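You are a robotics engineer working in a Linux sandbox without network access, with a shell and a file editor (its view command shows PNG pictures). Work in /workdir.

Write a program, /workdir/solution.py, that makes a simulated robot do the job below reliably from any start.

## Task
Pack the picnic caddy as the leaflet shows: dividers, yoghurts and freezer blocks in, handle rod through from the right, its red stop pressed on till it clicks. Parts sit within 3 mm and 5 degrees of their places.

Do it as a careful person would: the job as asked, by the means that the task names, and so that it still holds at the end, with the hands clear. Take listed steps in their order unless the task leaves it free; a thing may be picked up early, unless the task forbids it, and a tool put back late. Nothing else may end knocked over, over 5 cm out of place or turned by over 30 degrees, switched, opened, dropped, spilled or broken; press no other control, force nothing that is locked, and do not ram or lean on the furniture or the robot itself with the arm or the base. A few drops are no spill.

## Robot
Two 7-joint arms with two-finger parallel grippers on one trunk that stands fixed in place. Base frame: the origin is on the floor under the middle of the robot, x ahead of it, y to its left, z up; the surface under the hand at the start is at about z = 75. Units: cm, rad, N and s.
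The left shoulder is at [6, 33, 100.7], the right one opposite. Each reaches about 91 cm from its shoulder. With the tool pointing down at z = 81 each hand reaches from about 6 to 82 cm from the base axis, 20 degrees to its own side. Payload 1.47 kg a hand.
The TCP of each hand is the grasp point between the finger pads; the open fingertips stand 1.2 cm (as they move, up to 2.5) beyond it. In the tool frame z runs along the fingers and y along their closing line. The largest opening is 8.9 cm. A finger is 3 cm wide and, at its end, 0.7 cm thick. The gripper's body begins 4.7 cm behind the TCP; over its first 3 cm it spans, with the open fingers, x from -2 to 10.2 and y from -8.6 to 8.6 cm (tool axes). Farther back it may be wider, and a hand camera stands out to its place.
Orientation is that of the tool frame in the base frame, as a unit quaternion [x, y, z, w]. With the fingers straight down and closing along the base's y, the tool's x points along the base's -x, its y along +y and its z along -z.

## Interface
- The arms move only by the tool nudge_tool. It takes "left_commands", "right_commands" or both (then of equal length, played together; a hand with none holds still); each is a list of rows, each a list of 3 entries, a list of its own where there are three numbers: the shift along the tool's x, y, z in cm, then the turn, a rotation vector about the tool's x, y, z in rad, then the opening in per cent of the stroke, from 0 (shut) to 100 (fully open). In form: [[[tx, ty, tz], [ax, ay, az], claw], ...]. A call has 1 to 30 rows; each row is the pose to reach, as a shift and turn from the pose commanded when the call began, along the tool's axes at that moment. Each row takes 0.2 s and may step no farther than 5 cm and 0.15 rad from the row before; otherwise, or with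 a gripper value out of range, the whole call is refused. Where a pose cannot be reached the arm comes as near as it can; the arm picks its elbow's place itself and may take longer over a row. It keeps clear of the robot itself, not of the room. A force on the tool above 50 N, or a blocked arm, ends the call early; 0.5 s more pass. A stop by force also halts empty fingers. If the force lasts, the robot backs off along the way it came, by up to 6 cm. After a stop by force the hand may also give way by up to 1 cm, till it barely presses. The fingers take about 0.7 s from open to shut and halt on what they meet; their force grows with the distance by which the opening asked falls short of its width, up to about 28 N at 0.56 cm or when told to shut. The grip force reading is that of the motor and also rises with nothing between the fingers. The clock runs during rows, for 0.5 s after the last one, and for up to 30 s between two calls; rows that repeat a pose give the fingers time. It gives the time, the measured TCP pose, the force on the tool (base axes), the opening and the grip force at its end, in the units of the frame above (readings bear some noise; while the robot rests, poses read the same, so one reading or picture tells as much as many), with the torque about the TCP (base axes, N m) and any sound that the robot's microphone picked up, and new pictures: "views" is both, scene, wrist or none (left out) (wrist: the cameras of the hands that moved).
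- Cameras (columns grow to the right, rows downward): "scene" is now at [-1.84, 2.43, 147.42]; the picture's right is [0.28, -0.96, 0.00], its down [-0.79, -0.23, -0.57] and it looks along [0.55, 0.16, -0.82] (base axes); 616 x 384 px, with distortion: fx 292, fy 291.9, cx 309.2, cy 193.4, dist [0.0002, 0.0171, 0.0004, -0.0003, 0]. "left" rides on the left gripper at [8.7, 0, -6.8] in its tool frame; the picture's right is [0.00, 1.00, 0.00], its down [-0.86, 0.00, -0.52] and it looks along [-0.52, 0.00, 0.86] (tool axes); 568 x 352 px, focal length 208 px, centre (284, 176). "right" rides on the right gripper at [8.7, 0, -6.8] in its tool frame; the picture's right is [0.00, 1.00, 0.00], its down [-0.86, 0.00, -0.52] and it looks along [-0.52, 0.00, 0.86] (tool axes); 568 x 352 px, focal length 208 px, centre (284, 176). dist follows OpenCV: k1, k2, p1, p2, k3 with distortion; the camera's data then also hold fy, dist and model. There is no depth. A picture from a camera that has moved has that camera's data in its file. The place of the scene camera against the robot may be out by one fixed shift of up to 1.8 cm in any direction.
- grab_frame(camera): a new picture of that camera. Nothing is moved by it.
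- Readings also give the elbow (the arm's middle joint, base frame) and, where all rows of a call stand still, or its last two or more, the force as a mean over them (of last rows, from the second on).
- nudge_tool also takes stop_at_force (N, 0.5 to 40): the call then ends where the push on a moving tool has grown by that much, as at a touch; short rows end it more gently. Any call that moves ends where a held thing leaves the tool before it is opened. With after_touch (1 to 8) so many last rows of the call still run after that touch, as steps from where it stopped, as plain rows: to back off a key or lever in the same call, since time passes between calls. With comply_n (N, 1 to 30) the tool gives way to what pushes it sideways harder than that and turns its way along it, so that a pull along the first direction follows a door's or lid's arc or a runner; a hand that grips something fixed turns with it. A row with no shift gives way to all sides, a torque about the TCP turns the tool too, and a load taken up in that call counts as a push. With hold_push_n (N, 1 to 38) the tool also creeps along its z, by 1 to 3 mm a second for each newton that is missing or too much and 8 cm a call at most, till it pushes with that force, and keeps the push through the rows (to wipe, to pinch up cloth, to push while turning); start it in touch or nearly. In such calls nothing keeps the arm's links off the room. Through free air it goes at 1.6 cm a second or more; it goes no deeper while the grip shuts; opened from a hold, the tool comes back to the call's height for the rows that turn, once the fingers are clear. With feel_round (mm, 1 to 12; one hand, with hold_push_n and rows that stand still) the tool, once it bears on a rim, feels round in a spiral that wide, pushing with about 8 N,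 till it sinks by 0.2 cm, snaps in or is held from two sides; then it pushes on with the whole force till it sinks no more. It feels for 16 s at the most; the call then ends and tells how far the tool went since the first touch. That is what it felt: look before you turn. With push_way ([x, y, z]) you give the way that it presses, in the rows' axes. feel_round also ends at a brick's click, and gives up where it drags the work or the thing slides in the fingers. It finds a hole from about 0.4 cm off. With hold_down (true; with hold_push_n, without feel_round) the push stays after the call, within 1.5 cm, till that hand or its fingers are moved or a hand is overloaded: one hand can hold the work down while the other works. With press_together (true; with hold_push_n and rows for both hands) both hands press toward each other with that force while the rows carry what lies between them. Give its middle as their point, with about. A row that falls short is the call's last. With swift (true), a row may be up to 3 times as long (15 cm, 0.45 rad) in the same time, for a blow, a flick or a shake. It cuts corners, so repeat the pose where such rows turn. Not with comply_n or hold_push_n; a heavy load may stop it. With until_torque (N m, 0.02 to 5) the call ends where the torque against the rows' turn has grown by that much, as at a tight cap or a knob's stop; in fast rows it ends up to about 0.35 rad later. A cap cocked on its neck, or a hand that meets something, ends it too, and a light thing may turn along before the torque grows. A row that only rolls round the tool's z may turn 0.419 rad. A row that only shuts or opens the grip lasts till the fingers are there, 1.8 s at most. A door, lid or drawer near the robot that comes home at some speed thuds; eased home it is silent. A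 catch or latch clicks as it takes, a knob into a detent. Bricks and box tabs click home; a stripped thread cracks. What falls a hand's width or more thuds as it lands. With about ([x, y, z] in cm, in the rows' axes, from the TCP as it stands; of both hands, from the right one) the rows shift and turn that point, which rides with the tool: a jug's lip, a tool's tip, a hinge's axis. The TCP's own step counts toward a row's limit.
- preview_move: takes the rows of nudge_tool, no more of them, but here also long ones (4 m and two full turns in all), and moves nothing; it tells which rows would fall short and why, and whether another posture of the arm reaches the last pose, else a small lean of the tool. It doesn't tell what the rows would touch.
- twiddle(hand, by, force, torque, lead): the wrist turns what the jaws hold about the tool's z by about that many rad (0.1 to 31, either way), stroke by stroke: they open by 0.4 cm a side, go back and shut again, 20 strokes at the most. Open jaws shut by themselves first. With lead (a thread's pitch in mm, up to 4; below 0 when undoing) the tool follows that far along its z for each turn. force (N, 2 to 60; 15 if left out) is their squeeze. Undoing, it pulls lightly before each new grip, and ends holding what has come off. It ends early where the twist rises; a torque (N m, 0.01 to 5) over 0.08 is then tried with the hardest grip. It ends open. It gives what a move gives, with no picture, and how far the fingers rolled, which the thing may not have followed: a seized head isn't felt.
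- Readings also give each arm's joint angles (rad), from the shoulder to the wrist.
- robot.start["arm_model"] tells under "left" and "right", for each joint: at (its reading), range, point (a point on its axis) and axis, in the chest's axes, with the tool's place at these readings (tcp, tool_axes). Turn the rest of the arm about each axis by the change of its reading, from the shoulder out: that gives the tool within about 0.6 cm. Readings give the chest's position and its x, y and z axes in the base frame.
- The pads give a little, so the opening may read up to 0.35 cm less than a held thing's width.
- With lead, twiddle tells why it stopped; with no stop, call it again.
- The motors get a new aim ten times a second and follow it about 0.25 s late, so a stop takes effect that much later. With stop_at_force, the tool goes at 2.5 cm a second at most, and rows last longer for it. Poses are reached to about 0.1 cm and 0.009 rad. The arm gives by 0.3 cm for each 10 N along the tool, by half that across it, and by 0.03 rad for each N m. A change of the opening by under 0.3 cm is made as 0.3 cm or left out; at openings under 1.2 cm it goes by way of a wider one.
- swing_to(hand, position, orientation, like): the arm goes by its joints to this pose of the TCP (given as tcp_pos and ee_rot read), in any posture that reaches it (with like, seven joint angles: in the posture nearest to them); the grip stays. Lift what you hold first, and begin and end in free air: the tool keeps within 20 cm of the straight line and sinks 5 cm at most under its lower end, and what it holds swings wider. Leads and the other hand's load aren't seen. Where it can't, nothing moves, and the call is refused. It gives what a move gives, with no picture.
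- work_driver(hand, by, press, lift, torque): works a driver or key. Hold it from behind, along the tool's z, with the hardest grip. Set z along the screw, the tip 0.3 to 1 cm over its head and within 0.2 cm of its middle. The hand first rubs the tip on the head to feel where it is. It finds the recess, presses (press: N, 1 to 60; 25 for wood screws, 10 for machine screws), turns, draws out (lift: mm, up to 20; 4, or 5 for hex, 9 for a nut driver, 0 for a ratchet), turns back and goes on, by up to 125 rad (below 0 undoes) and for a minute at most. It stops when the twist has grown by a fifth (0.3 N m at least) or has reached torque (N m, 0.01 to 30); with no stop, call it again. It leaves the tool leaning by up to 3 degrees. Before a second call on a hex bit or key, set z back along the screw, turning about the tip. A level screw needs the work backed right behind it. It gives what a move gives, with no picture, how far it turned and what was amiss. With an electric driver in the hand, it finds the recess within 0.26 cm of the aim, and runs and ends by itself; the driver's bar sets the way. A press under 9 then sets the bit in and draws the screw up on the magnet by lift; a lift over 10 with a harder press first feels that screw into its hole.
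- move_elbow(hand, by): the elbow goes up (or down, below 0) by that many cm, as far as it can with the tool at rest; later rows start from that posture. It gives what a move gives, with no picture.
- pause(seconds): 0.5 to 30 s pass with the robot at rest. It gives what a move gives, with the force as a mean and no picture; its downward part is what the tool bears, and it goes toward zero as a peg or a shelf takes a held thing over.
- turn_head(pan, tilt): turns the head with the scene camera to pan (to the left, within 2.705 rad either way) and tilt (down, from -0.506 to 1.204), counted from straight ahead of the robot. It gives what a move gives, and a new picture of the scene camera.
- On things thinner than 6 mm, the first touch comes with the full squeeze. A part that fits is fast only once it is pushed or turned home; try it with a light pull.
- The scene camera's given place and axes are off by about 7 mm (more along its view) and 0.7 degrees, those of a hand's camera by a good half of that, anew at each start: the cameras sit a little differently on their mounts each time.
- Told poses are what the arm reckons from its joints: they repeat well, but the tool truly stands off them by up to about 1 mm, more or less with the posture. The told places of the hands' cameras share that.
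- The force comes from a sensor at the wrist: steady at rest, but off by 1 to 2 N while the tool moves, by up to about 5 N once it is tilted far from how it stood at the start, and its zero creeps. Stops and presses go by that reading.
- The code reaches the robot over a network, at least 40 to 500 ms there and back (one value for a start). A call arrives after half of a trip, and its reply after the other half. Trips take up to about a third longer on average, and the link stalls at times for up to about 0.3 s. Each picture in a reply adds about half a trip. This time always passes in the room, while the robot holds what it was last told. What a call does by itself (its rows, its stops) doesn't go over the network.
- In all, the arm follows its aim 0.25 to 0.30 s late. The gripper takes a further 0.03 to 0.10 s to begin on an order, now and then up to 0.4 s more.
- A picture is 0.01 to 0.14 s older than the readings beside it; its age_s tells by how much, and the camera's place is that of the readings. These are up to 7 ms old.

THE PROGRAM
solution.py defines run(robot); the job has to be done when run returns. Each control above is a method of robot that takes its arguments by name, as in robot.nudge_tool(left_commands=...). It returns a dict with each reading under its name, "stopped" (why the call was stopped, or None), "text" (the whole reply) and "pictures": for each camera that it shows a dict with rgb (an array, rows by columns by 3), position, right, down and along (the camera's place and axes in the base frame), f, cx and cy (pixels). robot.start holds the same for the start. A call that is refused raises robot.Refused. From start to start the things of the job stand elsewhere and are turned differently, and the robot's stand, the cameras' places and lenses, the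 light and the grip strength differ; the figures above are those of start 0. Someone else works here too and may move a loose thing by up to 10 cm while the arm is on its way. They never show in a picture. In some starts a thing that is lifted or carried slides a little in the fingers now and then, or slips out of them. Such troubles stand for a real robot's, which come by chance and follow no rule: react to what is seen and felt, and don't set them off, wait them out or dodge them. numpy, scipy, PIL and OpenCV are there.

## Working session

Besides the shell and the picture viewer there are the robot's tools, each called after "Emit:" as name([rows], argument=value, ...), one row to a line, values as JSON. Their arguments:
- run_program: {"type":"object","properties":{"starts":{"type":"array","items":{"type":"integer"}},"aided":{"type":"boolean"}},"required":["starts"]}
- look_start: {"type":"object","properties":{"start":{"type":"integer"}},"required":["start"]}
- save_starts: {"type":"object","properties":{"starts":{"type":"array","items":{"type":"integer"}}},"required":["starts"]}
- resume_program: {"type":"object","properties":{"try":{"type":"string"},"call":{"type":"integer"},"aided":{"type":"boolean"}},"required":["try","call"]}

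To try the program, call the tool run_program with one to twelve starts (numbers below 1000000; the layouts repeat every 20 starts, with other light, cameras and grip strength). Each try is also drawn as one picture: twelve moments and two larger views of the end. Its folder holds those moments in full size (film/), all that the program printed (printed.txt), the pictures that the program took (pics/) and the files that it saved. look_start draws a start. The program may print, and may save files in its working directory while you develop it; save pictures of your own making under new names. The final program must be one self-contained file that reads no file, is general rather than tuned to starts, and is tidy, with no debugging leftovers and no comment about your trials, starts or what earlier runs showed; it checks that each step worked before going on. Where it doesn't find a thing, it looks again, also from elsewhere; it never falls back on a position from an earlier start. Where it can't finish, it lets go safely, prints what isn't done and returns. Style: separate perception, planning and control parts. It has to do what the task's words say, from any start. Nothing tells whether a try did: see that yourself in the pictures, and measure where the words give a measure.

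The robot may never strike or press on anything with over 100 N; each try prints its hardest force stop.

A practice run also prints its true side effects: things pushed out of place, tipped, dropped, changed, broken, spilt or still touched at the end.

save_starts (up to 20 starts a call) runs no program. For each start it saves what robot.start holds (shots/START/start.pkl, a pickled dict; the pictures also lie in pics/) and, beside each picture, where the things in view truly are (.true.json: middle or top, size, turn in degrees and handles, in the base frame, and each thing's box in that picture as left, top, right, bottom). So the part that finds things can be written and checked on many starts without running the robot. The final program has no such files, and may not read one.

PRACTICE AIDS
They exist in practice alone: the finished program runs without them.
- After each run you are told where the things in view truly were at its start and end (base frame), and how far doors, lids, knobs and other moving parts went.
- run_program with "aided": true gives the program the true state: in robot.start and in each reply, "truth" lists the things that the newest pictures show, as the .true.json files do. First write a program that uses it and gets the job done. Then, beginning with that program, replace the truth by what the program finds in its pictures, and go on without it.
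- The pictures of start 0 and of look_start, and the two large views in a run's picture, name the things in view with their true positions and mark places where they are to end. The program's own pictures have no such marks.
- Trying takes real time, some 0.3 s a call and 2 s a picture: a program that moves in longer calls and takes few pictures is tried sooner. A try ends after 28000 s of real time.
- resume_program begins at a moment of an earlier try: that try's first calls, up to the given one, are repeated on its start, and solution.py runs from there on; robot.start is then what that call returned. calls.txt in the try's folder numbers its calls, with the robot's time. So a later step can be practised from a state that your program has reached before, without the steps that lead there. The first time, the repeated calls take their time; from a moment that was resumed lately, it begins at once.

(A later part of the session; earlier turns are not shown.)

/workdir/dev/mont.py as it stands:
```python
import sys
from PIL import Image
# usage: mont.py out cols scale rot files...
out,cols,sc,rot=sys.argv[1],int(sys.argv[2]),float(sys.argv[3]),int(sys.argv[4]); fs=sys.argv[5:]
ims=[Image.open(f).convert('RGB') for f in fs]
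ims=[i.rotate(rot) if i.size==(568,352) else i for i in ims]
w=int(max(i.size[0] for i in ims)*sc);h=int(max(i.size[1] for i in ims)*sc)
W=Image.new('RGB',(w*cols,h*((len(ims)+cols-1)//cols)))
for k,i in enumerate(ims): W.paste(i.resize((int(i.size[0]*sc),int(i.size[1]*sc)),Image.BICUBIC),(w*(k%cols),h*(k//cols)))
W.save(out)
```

View /workdir/runs/041_start1003/film.png

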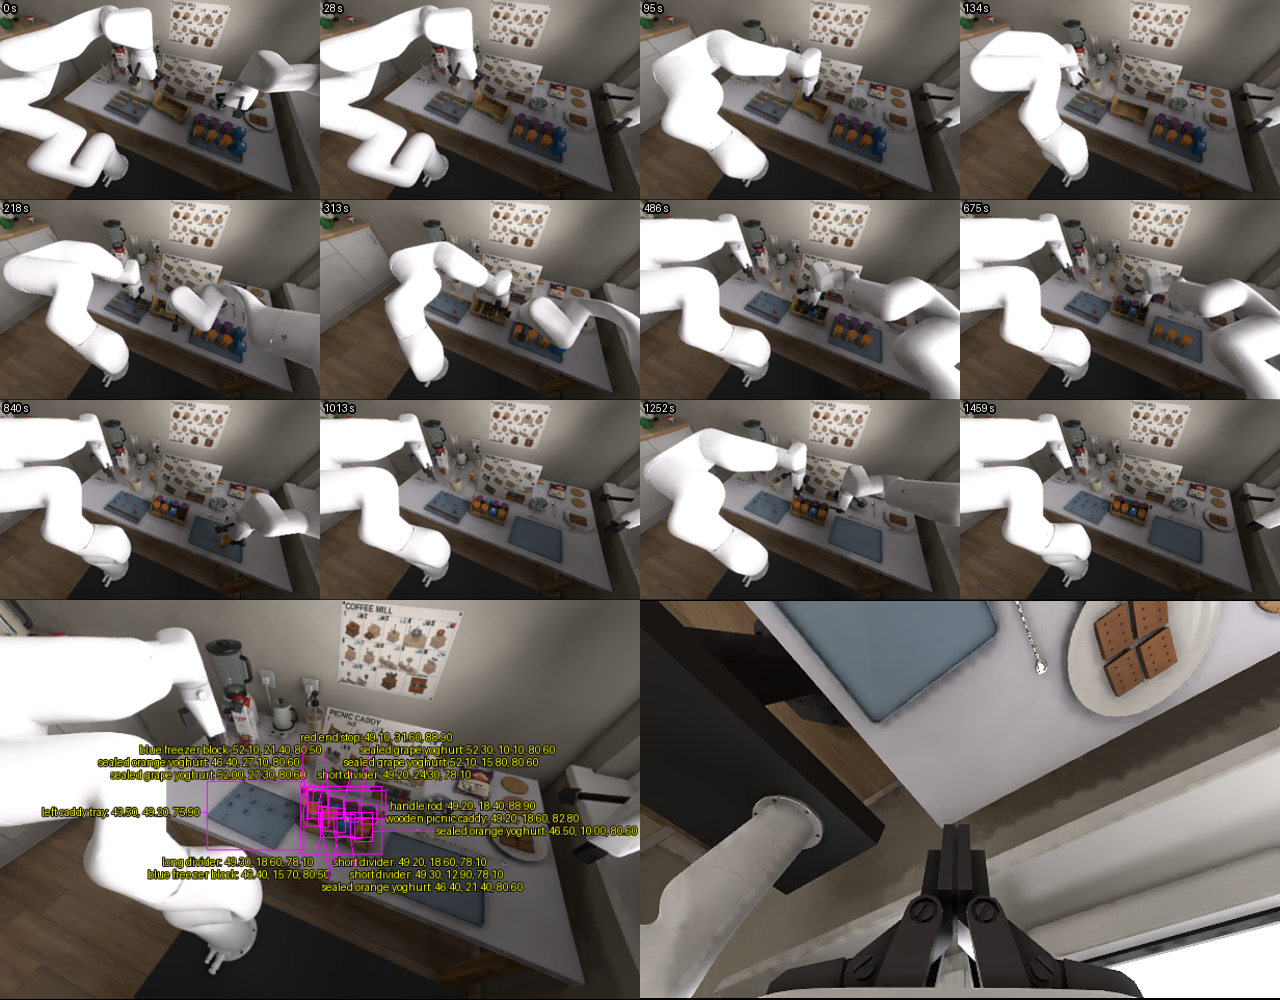

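Emit:
run_program(starts=[1005,1006,1007,1008,1009,1010,1011])

```text
start 1005: the program ran to its end; ended at 1002 s after 452 calls; force stops 0; side effects: none; picture: runs/042_start1005/film.png
truly, at the start (base frame, cm): wooden picnic caddy middle [49.0, 0.0, 82.8], turned -95.0 degrees; short divider middle [41.8, 38.0, 77.8], turned -90.0 degrees; short divider middle [41.8, 23.2, 77.8], turned -90.0 degrees; short divider middle [36.8, 38.0, 77.8], turned -90.0 degrees; long divider middle [46.6, 30.6, 77.8], turned -90.0 degrees; handle rod middle [31.4, 30.6, 77.0], turned -74.0 degrees; sealed grape yoghurt middle [42.4, -18.9, 80.3], turned -88.0 degrees; sealed grape yoghurt middle [42.7, -26.5, 80.3], turned -88.0 degrees; sealed grape yoghurt middle [43.0, -34.1, 80.3], turned -88.0 degrees; blue freezer block middle [43.3, -41.7, 80.2], turned -88.0 degrees; sealed orange yoghurt middle [33.2, -19.2, 80.3], turned -88.0 degrees; sealed orange yoghurt middle [33.5, -26.8, 80.3], turned -88.0 degrees; sealed orange yoghurt middle [33.8, -34.4, 80.3], turned -88.0 degrees; blue freezer block middle [34.1, -42.0, 80.2], turned -88.0 degrees; red end stop middle [36.4, 23.2, 76.3], turned -90.0 degrees; right caddy tray middle [38.3, -30.5, 75.6], turned -88.0 degrees
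truly, at the end (base frame, cm): wooden picnic caddy middle [49.0, -0.2, 82.8], turned -95.0 degrees; short divider middle [49.0, -0.2, 78.1], turned -5.0 degrees; short divider middle [49.5, 5.5, 78.1], turned -5.0 degrees; short divider middle [48.5, -5.8, 78.1], turned -5.0 degrees; long divider middle [49.0, -0.2, 78.1], turned -95.0 degrees; handle rod middle [49.0, -0.3, 88.9], turned 175.0 degrees; sealed grape yoghurt middle [52.7, 8.0, 80.6], turned -96.0 degrees; sealed grape yoghurt middle [51.5, -3.2, 80.6], turned -96.0 degrees; sealed grape yoghurt middle [51.0, -8.8, 80.6], turned -96.0 degrees; blue freezer block middle [52.3, 2.4, 80.5], turned -98.0 degrees; sealed orange yoghurt middle [47.0, 8.5, 80.6], turned -95.0 degrees; sealed orange yoghurt middle [46.5, 2.9, 80.6], turned -96.0 degrees; sealed orange yoghurt middle [45.3, -8.3, 80.6], turned -96.0 degrees; blue freezer block middle [45.8, -2.6, 80.5], turned -93.0 degrees; red end stop middle [50.2, 12.8, 88.9], turned -5.0 degrees; left caddy tray middle [38.6, 30.6, 75.9], turned -90.0 degrees
The caddy is packed.

start 1006: the program ran to its end; ended at 544 s after 221 calls; force stops 0; side effects: none; picture: runs/042_start1006/film.png
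truly, at the start (base frame, cm): wooden picnic caddy middle [55.7, 1.1, 82.8], turned -86.0 degrees; short divider middle [46.2, 38.4, 77.8], turned -92.0 degrees; short divider middle [45.7, 23.6, 77.8], turned -92.0 degrees; short divider middle [41.2, 38.5, 77.8], turned -92.0 degrees; long divider middle [50.7, 30.8, 77.8], turned -92.0 degrees; handle rod middle [35.5, 31.3, 77.0], turned -76.0 degrees; sealed grape yoghurt middle [47.2, -20.2, 80.3], turned -87.0 degrees; sealed grape yoghurt middle [47.6, -27.8, 80.3], turned -87.0 degrees; sealed grape yoghurt middle [48.1, -35.4, 80.3], turned -87.0 degrees; blue freezer block middle [48.5, -43.0, 80.2], turned -87.0 degrees; sealed orange yoghurt middle [38.0, -20.7, 80.3], turned -87.0 degrees; sealed orange yoghurt middle [38.4, -28.3, 80.3], turned -87.0 degrees; sealed orange yoghurt middle [38.9, -35.9, 80.3], turned -87.0 degrees; blue freezer block middle [39.3, -43.5, 80.2], turned -87.0 degrees; red end stop middle [40.3, 23.8, 76.3], turned -92.0 degrees; right caddy tray middle [43.2, -31.8, 75.6], turned -87.0 degrees
truly, at the end (base frame, cm): wooden picnic caddy middle [52.3, 1.3, 82.8], turned -89.0 degrees; short divider middle [43.7, 38.9, 76.5], turned -92.0 degrees; short divider middle [52.2, 6.9, 78.1], turned 1.0 degrees; short divider middle [52.3, 1.2, 78.1], turned 1.0 degrees; long divider middle [51.2, 30.5, 77.8], turned -92.0 degrees; handle rod middle [36.0, 31.0, 77.0], turned -86.0 degrees; sealed grape yoghurt middle [47.2, -20.2, 80.3], turned -87.0 degrees; sealed grape yoghurt middle [47.6, -27.8, 80.3], turned -87.0 degrees; sealed grape yoghurt middle [48.1, -35.4, 80.3], turned -87.0 degrees; blue freezer block middle [48.5, -43.0, 80.2], turned -87.0 degrees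; sealed orange yoghurt middle [38.0, -20.7, 80.3], turned -87.0 degrees; sealed orange yoghurt middle [38.4, -28.3, 80.3], turned -87.0 degrees; sealed orange yoghurt middle [38.9, -35.9, 80.3], turned -87.0 degrees; blue freezer block middle [39.3, -43.5, 80.2], turned -87.0 degrees; red end stop middle [40.7, 23.4, 76.3], turned -92.0 degrees; right caddy tray middle [43.2, -31.8, 75.6], turned -87.0 degrees
put in the short divider: the left hand fell short by 43.5 cm (stopped in row 4 (left hand): the held thing left the tool; the commanded pose is now the measured one)
put in the short divider: the short divider is not between the fingers
put in the short divider: the fingers met something on their way to the short divider
put in the short divider: the fingers met something on their way to the short divider
put in the short divider: the fingers met something on their way to the short divider
put in the short divider: the fingers met something on their way to the short divider
Not done: put in the short divider; put in the long divider; put in the freezer block; put in the freezer block; put in the grape yoghurt; put in the grape yoghurt; put in the grape yoghurt; put in the orange yoghurt; put in the orange yoghurt; put in the orange yoghurt; put in all yoghurts and freezer blocks; thread the rod; press the stop on; check the result

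start 1007: the program ran to its end; ended at 964 s after 418 calls; force stops 0; side effects: none; picture: runs/042_start1007/film.png
truly, at the start (base frame, cm): wooden picnic caddy middle [59.6, 10.9, 82.8], turned -95.0 degrees; short divider middle [52.3, 48.3, 77.8], turned -89.0 degrees; short divider middle [52.6, 33.5, 77.8], turned -89.0 degrees; short divider middle [47.3, 48.2, 77.8], turned -89.0 degrees; long divider middle [57.2, 41.0, 77.8], turned -89.0 degrees; handle rod middle [42.0, 40.7, 77.0], turned -73.0 degrees; sealed grape yoghurt middle [53.5, -8.3, 80.3], turned -90.0 degrees; sealed grape yoghurt middle [53.5, -15.9, 80.3], turned -90.0 degrees; sealed grape yoghurt middle [53.5, -23.5, 80.3], turned -90.0 degrees; blue freezer block middle [53.5, -31.1, 80.2], turned -90.0 degrees; sealed orange yoghurt middle [44.3, -8.3, 80.3], turned -90.0 degrees; sealed orange yoghurt middle [44.3, -15.9, 80.3], turned -90.0 degrees; sealed orange yoghurt middle [44.3, -23.5, 80.3], turned -90.0 degrees; blue freezer block middle [44.3, -31.1, 80.2], turned -90.0 degrees; red end stop middle [47.2, 33.4, 76.3], turned -89.0 degrees; right caddy tray middle [48.9, -19.7, 75.6], turned -90.0 degrees
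truly, at the end (base frame, cm): wooden picnic caddy middle [59.6, 11.2, 82.8], turned -95.0 degrees; short divider middle [59.6, 11.1, 78.1], turned -5.0 degrees; short divider middle [60.1, 16.8, 78.1], turned -5.0 degrees; short divider middle [59.0, 5.5, 78.1], turned -5.0 degrees; long divider middle [59.6, 11.2, 78.1], turned 85.0 degrees; handle rod middle [59.6, 11.0, 88.9], turned -5.0 degrees; sealed grape yoghurt middle [63.2, 19.3, 80.6], turned -96.0 degrees; sealed grape yoghurt middle [62.2, 8.1, 80.6], turned -96.0 degrees; sealed grape yoghurt middle [61.7, 2.6, 80.6], turned -96.0 degrees; blue freezer block middle [56.5, 8.7, 80.5], turned -95.0 degrees; sealed orange yoghurt middle [57.6, 19.8, 80.6], turned -96.0 degrees; sealed orange yoghurt middle [57.0, 14.2, 80.6], turned -96.0 degrees; sealed orange yoghurt middle [56.0, 3.0, 80.6], turned -96.0 degrees; blue freezer block middle [62.7, 13.6, 80.5], turned -95.0 degrees; red end stop middle [60.8, 24.2, 88.9], turned -5.0 degrees; left caddy tray middle [49.3, 40.8, 75.9], turned -89.0 degrees
The caddy is packed.

start 1008: the program ran to its end; ended at 1330 s after 586 calls; force stops 0; side effects: none; picture: runs/042_start1008/film.png
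truly, at the start (base frame, cm): wooden picnic caddy middle [45.2, 11.1, 82.8], turned 145.0 degrees; short divider middle [42.7, 48.4, 77.8], turned -90.0 degrees; short divider middle [42.7, 33.6, 77.8], turned -90.0 degrees; short divider middle [37.7, 48.4, 77.8], turned -90.0 degrees; long divider middle [47.5, 41.0, 77.8], turned -90.0 degrees; handle rod middle [32.3, 41.0, 77.0], turned -74.0 degrees; sealed grape yoghurt middle [42.9, -10.5, 80.3], turned -89.0 degrees; sealed grape yoghurt middle [43.0, -18.1, 80.3], turned -89.0 degrees; sealed grape yoghurt middle [43.2, -25.7, 80.3], turned -89.0 degrees; blue freezer block middle [43.3, -33.3, 80.2], turned -89.0 degrees; sealed orange yoghurt middle [33.7, -10.7, 80.3], turned -89.0 degrees; sealed orange yoghurt middle [33.8, -18.3, 80.3], turned -89.0 degrees; sealed orange yoghurt middle [34.0, -25.9, 80.3], turned -89.0 degrees; blue freezer block middle [34.1, -33.5, 80.2], turned -89.0 degrees; red end stop middle [37.3, 33.6, 76.3], turned -90.0 degrees; right caddy tray middle [38.5, -22.0, 75.6], turned -89.0 degrees
truly, at the end (base frame, cm): wooden picnic caddy middle [36.6, 7.6, 82.8], turned -91.0 degrees; short divider middle [36.7, 7.6, 78.1], turned -1.0 degrees; short divider middle [36.8, 13.3, 78.1], turned -1.0 degrees; short divider middle [36.5, 1.9, 78.1], turned -1.0 degrees; long divider middle [36.6, 7.6, 78.1], turned -91.0 degrees; handle rod middle [36.6, 7.4, 88.9], turned 0.0 degrees; sealed grape yoghurt middle [39.6, 16.1, 80.6], turned -91.0 degrees; sealed grape yoghurt middle [39.4, 4.8, 80.6], turned -91.0 degrees; sealed grape yoghurt middle [39.4, -0.9, 80.6], turned -91.0 degrees; blue freezer block middle [39.6, 10.3, 80.5], turned -91.0 degrees; sealed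 orange yoghurt middle [34.0, 16.1, 80.6], turned -92.0 degrees; sealed orange yoghurt middle [33.8, 10.5, 80.6], turned -91.0 degrees; sealed orange yoghurt middle [33.6, -0.9, 80.6], turned -92.0 degrees; blue freezer block middle [33.8, 4.8, 80.5], turned -91.0 degrees; red end stop middle [36.9, 20.6, 88.9], turned -1.0 degrees; left caddy tray middle [39.5, 41.0, 75.9], turned -90.0 degrees
turn the label to the front: the caddy is not where it was
put in all yoghurts and freezer blocks: the fingers met something on their way to the orange yoghurt
The caddy is packed.

start 1009: the program ran to its end; ended at 1003 s after 477 calls; force stops 0; side effects: none; picture: runs/042_start1009/film.png
truly, at the start (base frame, cm): wooden picnic caddy middle [53.8, 19.8, 82.8], turned -85.0 degrees; short divider middle [46.6, 57.2, 77.8], turned -89.0 degrees; short divider middle [46.9, 42.4, 77.8], turned -89.0 degrees; short divider middle [41.6, 57.1, 77.8], turned -89.0 degrees; long divider middle [51.6, 49.9, 77.8], turned -89.0 degrees; handle rod middle [36.4, 49.6, 77.0], turned -73.0 degrees; sealed grape yoghurt middle [48.9, 0.9, 80.3], turned -91.0 degrees; sealed grape yoghurt middle [48.8, -6.7, 80.3], turned -91.0 degrees; sealed grape yoghurt middle [48.8, -14.3, 80.3], turned -91.0 degrees; blue freezer block middle [48.7, -21.9, 80.2], turned -91.0 degrees; sealed orange yoghurt middle [39.7, 1.0, 80.3], turned -91.0 degrees; sealed orange yoghurt middle [39.6, -6.6, 80.3], turned -91.0 degrees; sealed orange yoghurt middle [39.6, -14.2, 80.3], turned -91.0 degrees; blue freezer block middle [39.5, -21.8, 80.2], turned -91.0 degrees; red end stop middle [41.5, 42.3, 76.3], turned -89.0 degrees; right caddy tray middle [44.2, -10.4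, 75.6], turned -91.0 degrees
truly, at the end (base frame, cm): wooden picnic caddy middle [53.7, 20.0, 82.8], turned -86.0 degrees; short divider middle [53.7, 20.0, 78.1], turned 4.0 degrees; short divider middle [53.3, 25.7, 78.1], turned 4.0 degrees; short divider middle [54.2, 14.3, 78.1], turned 5.0 degrees; long divider middle [53.7, 20.0, 78.1], turned 94.0 degrees; handle rod middle [53.8, 19.8, 88.9], turned -160.0 degrees; sealed grape yoghurt middle [56.8, 17.3, 80.6], turned -86.0 degrees; sealed grape yoghurt middle [56.0, 28.6, 80.6], turned -86.0 degrees; sealed grape yoghurt middle [57.3, 11.9, 80.6], turned -86.0 degrees; blue freezer block middle [51.1, 17.1, 80.5], turned -86.0 degrees; sealed orange yoghurt middle [50.8, 22.6, 80.6], turned -90.0 degrees; sealed orange yoghurt middle [50.3, 28.3, 80.6], turned -87.0 degrees; sealed orange yoghurt middle [51.6, 11.3, 80.6], turned -86.0 degrees; blue freezer block middle [56.4, 23.0, 80.5], turned -86.0 degrees; red end stop middle [52.8, 33.0, 88.9], turned 4.0 degrees; left caddy tray middle [43.6, 49.8, 75.9], turned -89.0 degrees
The caddy is packed.

start 1010: the program ran to its end; ended at 929 s after 449 calls; force stops 0; side effects: none; picture: runs/042_start1010/film.png
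truly, at the start (base frame, cm): wooden picnic caddy middle [49.6, 0.4, 82.8], turned 138.0 degrees; short divider middle [46.0, 41.1, 77.8], turned -88.0 degrees; short divider middle [46.4, 26.3, 77.8], turned -88.0 degrees; short divider middle [41.0, 41.0, 77.8], turned -88.0 degrees; long divider middle [51.0, 33.9, 77.8], turned -88.0 degrees; handle rod middle [35.8, 33.4, 77.0], turned -72.0 degrees; sealed grape yoghurt middle [47.5, -20.1, 80.3], turned -88.0 degrees; sealed grape yoghurt middle [47.8, -27.7, 80.3], turned -88.0 degrees; sealed grape yoghurt middle [48.1, -35.3, 80.3], turned -88.0 degrees; blue freezer block middle [48.3, -42.9, 80.2], turned -88.0 degrees; sealed orange yoghurt middle [38.4, -20.4, 80.3], turned -88.0 degrees; sealed orange yoghurt middle [38.6, -28.0, 80.3], turned -88.0 degrees; sealed orange yoghurt middle [38.9, -35.6, 80.3], turned -88.0 degrees; blue freezer block middle [39.1, -43.2, 80.2], turned -88.0 degrees; red end stop middle [41.0, 26.2, 76.3], turned -88.0 degrees; right caddy tray middle [43.3, -31.6, 75.6], turned -88.0 degrees
truly, at the end (base frame, cm): wooden picnic caddy middle [49.6, 0.3, 82.8], turned -90.0 degrees; short divider middle [49.7, -5.4, 78.1], turned 0.0 degrees; short divider middle [49.6, 6.0, 78.1], turned 0.0 degrees; short divider middle [49.6, 0.3, 78.1], turned 0.0 degrees; long divider middle [49.7, 0.3, 78.1], turned -90.0 degrees; handle rod middle [49.6, 0.2, 88.9], turned -180.0 degrees; sealed grape yoghurt middle [52.5, -2.5, 80.6], turned -90.0 degrees; sealed grape yoghurt middle [52.5, 8.8, 80.6], turned -89.0 degrees; sealed grape yoghurt middle [52.5, -8.1, 80.6], turned -90.0 degrees; blue freezer block middle [46.8, -2.4, 80.5], turned -90.0 degrees; sealed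 orange yoghurt middle [46.8, 3.1, 80.6], turned -90.0 degrees; sealed orange yoghurt middle [46.8, 8.9, 80.6], turned -90.0 degrees; sealed orange yoghurt middle [46.9, -8.2, 80.6], turned -90.0 degrees; blue freezer block middle [52.5, 3.2, 80.5], turned -90.0 degrees; red end stop middle [49.6, 13.4, 88.9], turned 0.0 degrees; right caddy tray middle [43.3, -31.6, 75.6], turned -88.0 degrees
The caddy is packed.

start 1011: the program ran to its end; ended at 1015 s after 447 calls; force stops 0; side effects: none; picture: runs/042_start1011/film.png
truly, at the start (base frame, cm): wooden picnic caddy middle [51.6, 26.6, 82.8], turned -81.0 degrees; short divider middle [46.2, 64.1, 77.8], turned -88.0 degrees; short divider middle [46.6, 49.3, 77.8], turned -88.0 degrees; short divider middle [41.2, 63.9, 77.8], turned -88.0 degrees; long divider middle [51.2, 56.8, 77.8], turned -88.0 degrees; handle rod middle [36.0, 56.4, 77.0], turned -73.0 degrees; sealed grape yoghurt middle [48.0, 1.2, 80.3], turned -92.0 degrees; sealed grape yoghurt middle [47.7, -6.4, 80.3], turned -92.0 degrees; sealed grape yoghurt middle [47.4, -14.0, 80.3], turned -92.0 degrees; blue freezer block middle [47.1, -21.6, 80.2], turned -92.0 degrees; sealed orange yoghurt middle [38.8, 1.5, 80.3], turned -92.0 degrees; sealed orange yoghurt middle [38.5, -6.1, 80.3], turned -92.0 degrees; sealed orange yoghurt middle [38.2, -13.7, 80.3], turned -92.0 degrees; blue freezer block middle [37.9, -21.2, 80.2], turned -92.0 degrees; red end stop middle [41.2, 49.1, 76.3], turned -88.0 degrees; right caddy tray middle [43.0, -10.0, 75.6], turned -92.0 degrees
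truly, at the end (base frame, cm): wooden picnic caddy middle [48.2, 26.5, 82.8], turned -90.0 degrees; short divider middle [48.2, 26.5, 78.1], turned 180.0 degrees; short divider middle [48.2, 32.2, 78.1], turned 180.0 degrees; short divider middle [48.2, 20.8, 78.1], turned 180.0 degrees; long divider middle [48.2, 26.6, 78.1], turned -90.0 degrees; handle rod middle [48.2, 26.4, 88.9], turned 0.0 degrees; sealed grape yoghurt middle [51.0, 23.7, 80.6], turned -91.0 degrees; sealed grape yoghurt middle [51.1, 35.0, 80.6], turned -90.0 degrees; sealed grape yoghurt middle [51.1, 18.1, 80.6], turned -91.0 degrees; blue freezer block middle [45.3, 23.6, 80.5], turned -91.0 degrees; sealed orange yoghurt middle [45.4, 35.0, 80.6], turned -91.0 degrees; sealed orange yoghurt middle [45.4, 29.3, 80.6], turned -171.0 degrees; sealed orange yoghurt middle [45.2, 17.9, 80.6], turned -90.0 degrees; blue freezer block middle [51.1, 29.2, 80.5], turned -88.0 degrees; red end stop middle [48.2, 39.6, 88.9], turned 0.0 degrees; paper straw middle [62.3, 78.1, 85.8], turned -84.0 degrees
press the stop on: the stop is not where it was
The caddy is packed.
```

```bash
cd /workdir && python dev/measure.py <<'EOF'
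1005; 49.0 -0.2 -95; 49.0 -0.2; 49.5 5.5; 48.5 -5.8; 49.0 -0.2; 49.0 -0.3; 52.7 8.0; 51.5 -3.2; 51.0 -8.8; 52.3 2.4 -98; 47.0 8.5; 46.5 2.9; 45.3 -8.3; 45.8 -2.6 -93; 50.2 12.8
1007; 59.6 11.2 -95; 59.6 11.1; 60.1 16.8; 59.0 5.5; 59.6 11.2; 59.6 11.0; 63.2 19.3; 62.2 8.1; 61.7 2.6; 56.5 8.7 -95; 57.6 19.8; 57.0 14.2; 56.0 3.0; 62.7 13.6 -95; 60.8 24.2
1008; 36.6 7.6 -91; 36.7 7.6; 36.8 13.3; 36.5 1.9; 36.6 7.6; 36.6 7.4; 39.6 16.1; 39.4 4.8; 39.4 -0.9; 39.6 10.3 -91; 34.0 16.1; 33.8 10.5; 33.6 -0.9; 33.8 4.8 -91; 36.9 20.6
1009; 53.7 20.0 -86; 53.7 20.0; 53.3 25.7; 54.2 14.3; 53.7 20.0; 53.8 19.8; 56.8 17.3; 56.0 28.6; 57.3 11.9; 51.1 17.1 -86; 50.8 22.6; 50.3 28.3; 51.6 11.3; 56.4 23.0 -86; 52.8 33.0
1010; 49.6 0.3 -90; 49.7 -5.4; 49.6 6.0; 49.6 0.3; 49.7 0.3; 49.6 0.2; 52.5 -2.5; 52.5 8.8; 52.5 -8.1; 46.8 -2.4 -90; 46.8 3.1; 46.8 8.9; 46.9 -8.2; 52.5 3.2 -90; 49.6 13.4
1011; 48.2 26.5 -90; 48.2 26.5; 48.2 32.2; 48.2 20.8; 48.2 26.6; 48.2 26.4; 51.0 23.7; 51.1 35.0; 51.1 18.1; 45.3 23.6 -91; 45.4 35.0; 45.4 29.3; 45.2 17.9; 51.1 29.2 -88; 48.2 39.6
EOF
sed -n '118,221p' runs/042_start1006/calls.txt | awk '{printf "%s:%s ", $1, substr($4,1,5)}'; echo; ls runs/042_start1006/pics/*.png | xargs -n1 basename | tail -50 | tr '\n' ' '
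```

```text
1005 yaw -95.2 all places worst S:0.06 L:0.00 G:0.15 O:0.16 B:0.22 R:0.06 T:0.15 block turn [2.8 2.2]
1007 yaw -95.4 all places worst S:0.10 L:0.00 G:0.17 O:0.15 B:0.16 R:0.16 T:0.15 block turn [0.4 0.4]
1008 yaw -91.4 all places worst S:0.10 L:0.00 G:0.19 O:0.09 B:0.12 R:0.16 T:0.20 block turn [0.4 0.4]
1009 yaw -85.9 all places worst S:0.10 L:0.00 G:0.25 O:0.14 B:0.14 R:0.19 T:0.17 block turn [0.1 0.1]
1010 yaw -89.9 all places worst S:0.09 L:0.10 G:0.12 O:0.13 B:0.15 R:0.06 T:0.10 block turn [0.1 0.1]
1011 yaw -90.0 all places worst S:0.02 L:0.10 G:0.13 O:0.18 B:0.15 R:0.06 T:0.10 block turn [1. 2.]
118:nudge 119:nudge 120:nudge 121:grab_ 122:nudge 123:nudge 124:nudge 125:nudge 126:nudge 127:grab_ 128:grab_ 129:grab_ 130:nudge 131:grab_ 132:nudge 133:grab_ 134:nudge 135:grab_ 136:nudge 137:grab_ 138:nudge 139:nudge 140:nudge 141:nudge 142:nudge 143:grab_ 144:nudge 145:nudge 146:nudge 147:grab_ 148:grab_ 149:grab_ 150:nudge 151:grab_ 152:nudge 153:grab_ 154:nudge 155:grab_ 156:nudge 157:grab_ 158:nudge 159:nudge 160:nudge 161:nudge 162:nudge 163:grab_ 164:nudge 165:nudge 166:nudge 167:grab_ 168:grab_ 169:grab_ 170:nudge 171:grab_ 172:nudge 173:grab_ 174:nudge 175:grab_ 176:nudge 177:grab_ 178:nudge 179:nudge 180:nudge 181:nudge 182:nudge 183:grab_ 184:nudge 185:nudge 186:nudge 187:grab_ 188:grab_ 189:grab_ 190:nudge 191:grab_ 192:nudge 193:grab_ 194:nudge 195:grab_ 196:nudge 197:grab_ 198:nudge 199:nudge 200:nudge 201:nudge 202:nudge 203:grab_ 204:nudge 205:nudge 206:nudge 207:grab_ 208:grab_ 209:grab_ 210:nudge 211:grab_ 212:nudge 213:grab_ 214:nudge 215:grab_ 216:nudge 217:grab_ 218:nudge 219:nudge 220:nudge 221:nudge 
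113_left.png 114_right.png 120_left.png 128_scene.png 129_left.png 130_right.png 132_left.png 134_left.png 137_left.png 139_left.png 146_left.png 153_scene.png 154_left.png 155_right.png 157_left.png 159_left.png 162_left.png 164_left.png 171_left.png 176_scene.png 177_left.png 178_right.png 180_left.png 182_left.png 184_left.png 187_left.png 194_left.png 198_scene.png 199_left.png 200_right.png 202_left.png 204_left.png 206_left.png 208_left.png 215_left.png 219_scene.png 220_left.png 221_right.png 223_left.png 225_left.png 227_left.png 229_left.png 236_left.png 240_scene.png 241_left.png 242_right.png 244_left.png 246_left.png 248_left.png 250_left.png 
```

View /workdir/runs/042_start1006/film.png

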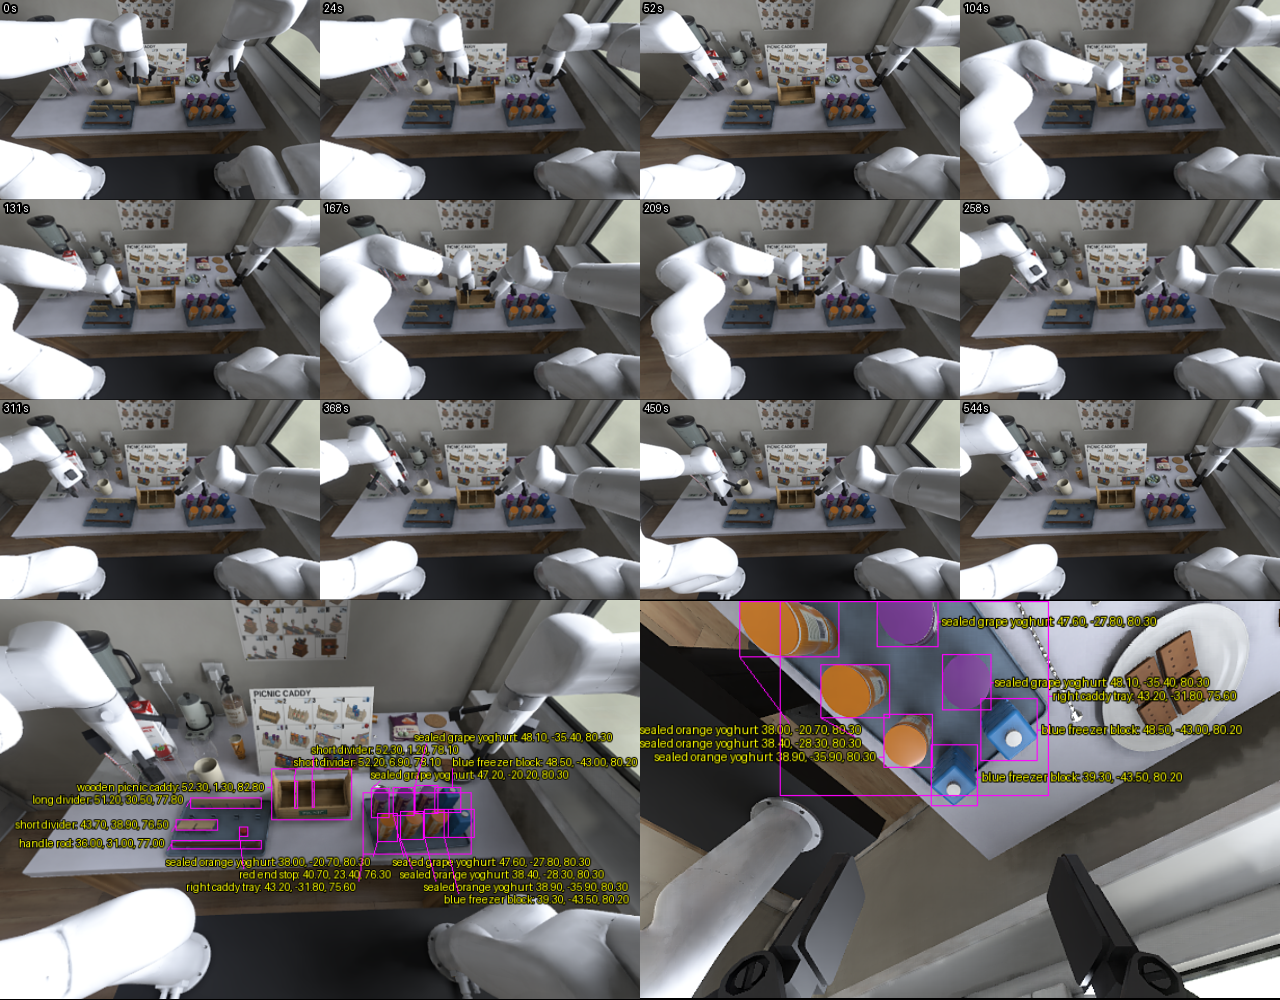

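```bash
cd /workdir && cat src/e_ways.py
```

```text
# ======================================================================================
# Planning: grips
# ======================================================================================

Way = namedtuple('Way', 'hand part grip opening')
TOO_HARD = 10.0
LEAST_OPENING = 1.25
SLANTS = (-12, 12, -24, 24)


def spins(kind):
    """The turns about its upright that leave a part the same."""
    return range(0, 360, 180 if 'divider' in kind else 90 if kind == 'freezer block' else 10)


def all_round(kind, options):
    return [(cost, turn(Z, yaw) @ grip) for cost, grip in options for yaw in spins(kind)]


def top_grips(kind, pitches):
    """Tool poses in the frame of a divider, yoghurt or block that take it by its top, as it goes in.

    Each has a cost, which is higher where it is shallow, off the middle or slanted.
    """
    if 'divider' in kind:
        heights = (0, -0.7), (0.6, 0.5)
        offsets = [(0, 0), (1, -2.2), (1, 2.2)] if 'short' in kind else [(0, -2.84), (0, 2.84)]
    elif kind == 'freezer block':
        heights, offsets = ((0, 1.0), (0.6, 2.0), (0.9, 2.7)), [(0, 0)]
    else:
        heights, offsets = ((0, 1.8), (0.4, 2.6), (0.9, 3.5)), [(0, 0), (0.2, -0.6), (0.2, 0.6)]
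    back = shift(z=1 - fingertip(WIDTHS[kind]))
    grips = [(shallow + aside + abs(pitch) / 30, pointing((offset, 0, height + 1), 0, pitch) @ back)
             for pitch, (shallow, height), (aside, offset) in product(pitches, heights, offsets)]
    if kind == 'freezer block' and 0 in pitches:
        grips.append((3.0, pointing((0, 0, CAP_FOOT + 0.2 + fingertip(CAP_WIDTH)), 0)))
    return grips


def side_grips(kind):
    """Grips, with their costs, on a divider, yoghurt or block that leave its top free for the other hand."""
    if 'divider' in kind:
        stations = ((0, 3.9), (0.4, 2.0)) if 'short' in kind else ((0, 2.84), (0.4, 8.5))
        depths = (0, 1.2), (0.3, 0.6), (0.6, 0.15)
        tilts = [(tilt, DIVIDER_HEIGHT / 2 * np.sin(np.radians(abs(tilt)))) for tilt in range(-36, 37, 12)]
        frames = [(shallow + aside + abs(tilt) / 25, shift(side * x) @ turn(X, 90 + tilt) @ shift(z=-depth - dip))
                  for (aside, x), side, (tilt, dip), (shallow, depth) in product(stations, (-1, 1), tilts, depths)]
        frames += [(1, shift(side * (SHAPES[kind].high[0] - inset), 0, 1.2) @ turn(Y, side * 50) @ shift(z=-0.8))
                   for side, inset in product((-1, 1), (0.6, 1.5))]
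    else:
        frames = [(shallow + abs(z + 0.8) / 3 + abs(pitch - 90) / 100, shift(z=z) @ turn(Y, pitch) @ shift(z=-depth))
                  for z, pitch, (shallow, depth) in product((-0.8, -2.2, 1.0), (90, 115, 140), ((0, 1.5), (0.5, 0.7)))]
    frames = [(cost + 1, frame @ TOOL_DOWN @ turn(Z, roll)) for cost, frame in frames for roll in (0, 180)]
    return [(cost, frame @ shift(z=-fingertip(width(kind, frame)))) for cost, frame in frames]


def any_grips(kind):
    return dict.fromkeys(HANDS, all_round(kind, top_grips(kind, (0, -24, 24)) + side_grips(kind)))


def rod_grip(hand, along, depth=1.2, pitch=0):
    fingertips = turn(Y, -90) @ pointing((along, 0, 0), 180 * (hand == 'right'), pitch)
    return fingertips @ shift(z=depth - fingertip(WIDTHS['rod']))


def rod_grips(hand, stations):
    """Grips on the rod at stations along it, the first of them the best; the wrist may lean to its own side."""
    return [(0.3 * index + cost, rod_grip(hand, along, depth, pitch)) for index, along in enumerate(stations)
            for cost, depth, pitch in ((0, 1.2, 0), (0.8, 0.55, 0), (0.5, 0.8, 16))]


def stop_grips():
    """Grips that leave the stop's open end free: slanted for one that stands, square for one that lies."""
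    square = pointing((fingertip(WIDTHS['stop']) - 0.85, 0, 0.9), 0, -90)
    return all_round('stop', [(0, pointing((0.74, 0, 2.4), 0, -45)), (1, square)])


def width(kind, grip):
    """How wide a part is between the pads; a divider may be taken across its edges, and a block by its cap."""
    if 'divider' in kind and abs(grip[2, 1]) > 0.5:
        return np.abs(grip[1:3, 1]) @ (DIVIDER_THICKNESS, DIVIDER_HEIGHT)
    by_the_cap = kind == 'freezer block' and apply(grip, fingertip(CAP_WIDTH) * Z)[2] > CAP_FOOT
    return CAP_WIDTH if by_the_cap else WIDTHS[kind]


def release_opening(kind, grip):
    return max(LEAST_OPENING, width(kind, grip) + 0.45)


def overreach(way, tools, out):
    """How far the fingers of a grip lie beyond the part's near side, seen from a direction."""
    pads = apply(way.grip, np.vstack(gripper_corners(way.opening)[:2]))
    points = way.part.shape.skeleton
    points = points[np.abs(apply(inverse(way.grip), points)[:, 0]) < 4]
    out = out @ way.part.at(tools)[:3, :3]
    return float((points @ out).max() - (pads @ out).min())


def effort(hand, tool, rise):
    """The cost of reaching a pose and the one that far above it; the other arm's side costs extra."""
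    most = max(strain(hand, tool), strain(hand, moved(tool, rise * Z)))
    return most + TOO_HARD * (most > 1) + max(0.0, -SIDES[hand] * tool[1, 3] - 10) / 40


def tightness(room):
    return 2 * max(0.0, 0.6 - room) + 4 * (room < 0) + 6 * (room < -0.3) + 2 * TOO_HARD * (room < -0.6)


def approach(table, part, grip):
    """The cost of the room round a grip, and the opening to come down with.

    Nothing else may get between the fingers, and a grip that has failed costs more.
    """
    tool, shut, options = part.at() @ grip, width(part.kind, grip), []
    for cost, margin in ((0, 1.7), (0.3, 1.0), (0.6, 0.6)):
        opening = max(LEAST_OPENING, shut + margin)
        options.append((cost + tightness(room_for(tool, opening, table.obstacles(part))), opening))
        if options[-1][0] < cost + 0.3:
            break
    cost, opening = min(options)
    others = [other for other in table.obstacles(part) if other in table.parts and other.carrier is None]
    trapped = others and clearance(gripper_shape(round(shut, 1)), tool, others) < -0.1
    tried = sum(gap(tool, failed)[0] < 1.2 and np.abs((tool * failed)[:3, :3].sum(0)).min() > 0.97
                for failed in table.failed_grips)
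    return cost + 2 * TOO_HARD * bool(trapped) + 1.5 * tried, opening


def delivery_effort(table, hand, end):
    """The cost of reaching a pose at the caddy; it is best seen with the camera over the caddy's middle."""
    outward = (end - table.caddy.pose)[:3, 3] * [1, 1, 0]
    by_a_gable = abs(outward @ table.caddy.pose[:3, 0]) > 7
    return effort(hand, end, 17 if by_a_gable else 12) + 0.1 * (1 + unit(outward) @ end[:3, 0])


def plan_pick(table, parts, targets, pitches=(0,)):
    """The cost of the best way to take one of the parts to one of the target poses, and that way."""
    kind, options = parts[0].kind, []
    for hand in HANDS:
        for cost, grip in all_round(kind, top_grips(kind, pitches)):
            picks = sorted((effort(hand, part.at() @ grip, 10), index) for index, part in enumerate(parts))
            options += [(cost + delivery_effort(table, hand, target @ grip), picks, hand, grip, target)
                        for target in targets]
    least, best = np.inf, None
    for cost, picks, hand, grip, target in sorted(options, key=lambda option: option[0] + option[1][0][0]):
        if cost + picks[0][0] >= least:
            break
        cost += tightness(room_for(target @ grip, release_opening(kind, grip), table.obstacles(*parts)))
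        for pick, index in picks:
            if cost + pick < least:
                more, opening = approach(table, parts[index], grip)
                if cost + pick + more < least:
                    least, best = cost + pick + more, Way(hand, parts[index], grip, opening)
    if least > 1.6 and pitches == (0,):
        return min((least, best), plan_pick(table, parts, targets, SLANTS), key=lambda option: option[0])
    return least, best


def cheapest(options, surcharge):
    """The least total of some (cost, option) pairs, and that option; a surcharge is worked out only as needed."""
    least, best = np.inf, None
    for cost, option in sorted(options, key=lambda pair: pair[0])[:150]:
        if cost >= least:
            break
        total = cost + surcharge(option)
        if total < least:
            least, best = total, option
    return least, best


def plan_lift(table, parts, choices):
    """The cost of the best way to take up one of the parts however it lies, and that way.

    choices maps each hand to the grips that it may use.
    """
    options = []
    for part, hand in product(parts, choices):
        for cost, grip in choices[hand]:
            tool = part.at() @ grip
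            if tool[2, 2] < -0.6:
                slant = abs(tool[2, 0]) * (part.kind != 'stop') + 3 * abs(tool[2, 1])
                options.append((cost + slant + effort(hand, tool, 12), (hand, part, grip)))
    cost, best = cheapest(options, lambda option: approach(table, *option[1:])[0])
    return cost, best and Way(*best, approach(table, *best[1:])[1])


def plan_fetch(table, parts, place):
    """The cost of the best way to take up one of the parts for a place in the caddy, and that way.

    Parts that have strayed into the caddy go first, and fallen ones last, when there is more room round them.
    """
    def rank(part):
        return part.carrier is None, part.at()[2, 2] < 0.97, floor_under(part.at(), table.trays)

    kind, plans = parts[0].kind, []
    for level in sorted(set(map(rank, parts))):
        group = [part for part in parts if rank(part) == level]
        if not level[1]:
            targets = [table.caddy.pose @ place @ turn(Z, yaw) for yaw in ((0, 180) if 'divider' in kind else (0,))]
            plans.append(plan_pick(table, group, targets))
        if level[1] or 'divider' in kind and plans[-1][0] > 5:
            plans.append(plan_lift(table, group, any_grips(kind)))
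        if plans[-1][0] < 5:
            break
    return min(plans, key=lambda plan: plan[0])


def plan_delivery(table, hand, part, place, grip):
    """The cost of putting a part in its place with a grip, and that place, turned to suit the hand.

    A yoghurt or block is turned only if need be.
    """
    opening, obstacles = release_opening(part.kind, grip), table.obstacles(part)
    places = [(0.7 * (yaw > 0 and 'divider' not in part.kind), place @ turn(Z, yaw)) for yaw in spins(part.kind)]
    options = [(cost + delivery_effort(table, hand, table.caddy.pose @ place @ grip), place) for cost, place in places]
    return cheapest(options, lambda place: tightness(room_for(table.caddy.pose @ place @ grip, opening, obstacles)))


def meeting_point(table):
    """Where the hands pass things to each other: over the caddy, or nearer the robot's middle."""
    y = table.caddy.pose[1, 3]
    return apply(table.caddy.pose, (2 + y - np.clip(y, -15, 15), -4, 20))


def plan_handover(table, part, place):
    """For a part that is held by its side: the cost, the pose to hold it out in, and the other hand's grip on its top.

    The hands lean apart equally, each to its own side.
    """
    giver, taker, held = part.carrier, OTHER[part.carrier], inverse(part.pose)
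    giving, taking = round(width(part.kind, held) + 1.9, 1), round(WIDTHS[part.kind] + 1.9, 1)

    def meeting(grip):
        up, side = unit(-grip[:3, 2] - held[:3, 2]), SIDES[giver] * unit(grip[:3, 2] - held[:3, 2])
        attitude = pose(matrix=np.array([np.cross(side, up), side, up]))
        frames = {swing: shift(*meeting_point(table)) @ turn(Z, swing) @ attitude for swing in (0, -25, 25, -50, 50)}
        return min(((abs(swing) / 100 + effort(giver, frame @ held, 4) + effort(taker, frame @ grip, 4), frame)
                    for swing, frame in frames.items()), key=lambda option: option[0])

    def surcharge(grip):
        room = min(separation(gripper_shape(taking), gripper_shape(giving), part.pose @ grip @ shift(z=-back), 1.5)
                   for back in (0, 2, 4))
        cost, frame = meeting(grip)
        arms = gap_between(limbs(giver, frame @ held, giving), limbs(taker, frame @ grip @ shift(z=-6.5), taking))
        return cost + tightness(room - 0.4) + tightness(arms - 1)

    options = [(cost + plan_delivery(table, taker, part, place, grip)[0], grip)
               for cost, grip in top_grips(part.kind, (0, *SLANTS))]
    cost, grip = cheapest(all_round(part.kind, options), surcharge)
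    return cost, meeting(grip)[1], grip


def plan_setting_aside(table, part):
    """The cost and the pose of the best free spot for a held part, as it stood or lay, that both hands reach.

    A spot on the right tray, or far from the table's edge, is better.
    """
    hand, held, span = part.carrier, inverse(part.pose), table.half_gap - 4
    spots = [(0.3 - y / 8, table.frame @ shift(x, y)) for y in (-8, -5, -2, 2) for x in np.linspace(-span, span, 7)]
    spots += [(0, table.trays[1].pose @ shift(x, y, TRAY_FLOOR)) for x in (-11.4, -7.6, -3.8) for y in (-4.6, 0, 4.6)]
    attitude = at_rest(part.shape, turn(Z, -yaw_of(part.origin)) @ pose(matrix=part.origin))
    options = []
    for (cost, spot), yaw in product(spots, range(0, 360, 90)):
        frame = spot @ turn(Z, yaw) @ attitude
        onward = pointing(frame[:3, 3] + 4 * Z, bearing(OTHER[hand], frame[:3, 3]) + 180)
        cost += 0.5 * (yaw > 0) + effort(hand, frame @ held, 10) + effort(OTHER[hand], onward, 10) * stands(part.origin)
        options.append((cost, frame))
    obstacles = table.obstacles()
    others = obstacles[2:] if stands(part.origin) else obstacles
    return cheapest(options, lambda frame: tightness(clearance(part.shape, frame, others, 3.0) - 2.0)
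                    + tightness(room_for(frame @ held, release_opening(part.kind, held), obstacles) + 0.5))


def probing(kind):
    """Slight changes of a divider's aim, the least first: along it, and across it at either end."""
    def size(offset):
        along, a, b = offset
        return 1.2 * abs(along) + max(abs(a), abs(b)) + abs(a - b) / 2

    offsets = sorted(product((0, -0.07, 0.07), repeat=3), key=size)
    return [flat(along, (a + b) / 2, 0, np.degrees((b - a) / (2 * SHAPES[kind].high[0]))) for along, a, b in offsets]


def square_place(table):
    """Where the caddy is best worked on: label to the robot, clear of the trays, and near where it is."""
    here = (inverse(table.frame) @ table.caddy.pose)[:2, 3]
    slack = max(0.0, table.half_gap - CADDY_HALF_LENGTH - 2.5)
    way = np.array([np.clip(here[0], -slack, slack), here[1] - 3.5 * (here[1] > 7)]) - here
    return table.frame @ shift(*(here + way * min(1, 4.3 / max(np.linalg.norm(way), 1e-6))))


def stands_square(table):
    here = inverse(table.frame) @ table.caddy.pose
    return abs(yaw_of(here)) < 6 and here[1, 3] < 11.5 and abs(here[0, 3]) < table.half_gap - CADDY_HALF_LENGTH


def plan_turn(table, goal, lift):
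    """The best way to carry the caddy by a wall to a pose, and its poses on the way."""
    caddy, obstacles = table.caddy, table.obstacles(table.caddy, *table.trays)
    here, there = (inverse(table.frame) @ frame for frame in (caddy.pose, goal))
    least = wrap(yaw_of(there) - yaw_of(here))
    options = []
    for sweep in (least, least - np.sign(least) * 360):
        pivot = np.array([0, min(there[1, 3], 6.0)]) if abs(sweep) > 25 else there[:2, 3]
        stations = np.vstack([np.linspace([*here[:2, 3], 0], [*pivot, 0], 5),
                              np.linspace([*pivot, 0], [*pivot, sweep], 2 + int(abs(sweep) / 5)),
                              np.linspace([*pivot, sweep], [*there[:2, 3], sweep], 5)])
        poses = [table.frame @ flat(x, y, lift, yaw_of(here) + yaw) for x, y, yaw in stations]
        cost = abs(sweep) / 360 + tightness(min(clearance(caddy.shape, frame, obstacles) for frame in poses[::2]))
        for hand in HANDS:
            for wall in (FRONT, BACK):
                for yaw in (0, 180):
                    grip = pointing((0, wall * (CADDY_HALF_WIDTH - WIDTHS['caddy'] / 2), WALL_TOP - 0.3), yaw)
                    reach = max(effort(hand, frame @ grip, 12) for frame in poses[::2])
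                    options.append((cost + reach + 3 * bool(table.held_by(hand)), Way(hand, caddy, grip, 3.0), poses))
    return min(options, key=lambda option: option[0])
```

```bash
cd /workdir && P=runs/042_start1006/pics; python dev/mont.py /tmp/a.png 3 0.9 180 $P/120_left.png $P/132_left.png $P/137_left.png $P/146_left.png $P/154_left.png $P/157_left.png $P/171_left.png $P/177_left.png $P/194_left.png; sed -n '96,118p' runs/042_start1006/calls.txt | tr '\n' ';'
```

```text
96 229.2 s nudge_tool;97 232.3 s nudge_tool;98 232.5 s grab_frame;99 233.9 s nudge_tool;100 236.7 s nudge_tool;101 238.2 s nudge_tool;102 240.0 s nudge_tool;103 241.4 s nudge_tool;104 242.8 s nudge_tool;105 243.1 s grab_frame;106 243.7 s grab_frame;107 244.1 s grab_frame;108 248.2 s nudge_tool;109 248.5 s grab_frame;110 253.1 s nudge_tool;111 253.3 s grab_frame;112 257.9 s nudge_tool;113 258.2 s grab_frame;114 262.3 s nudge_tool;115 262.6 s grab_frame;116 272.5 s nudge_tool;117 276.1 s nudge_tool;118 279.6 s nudge_tool;
```

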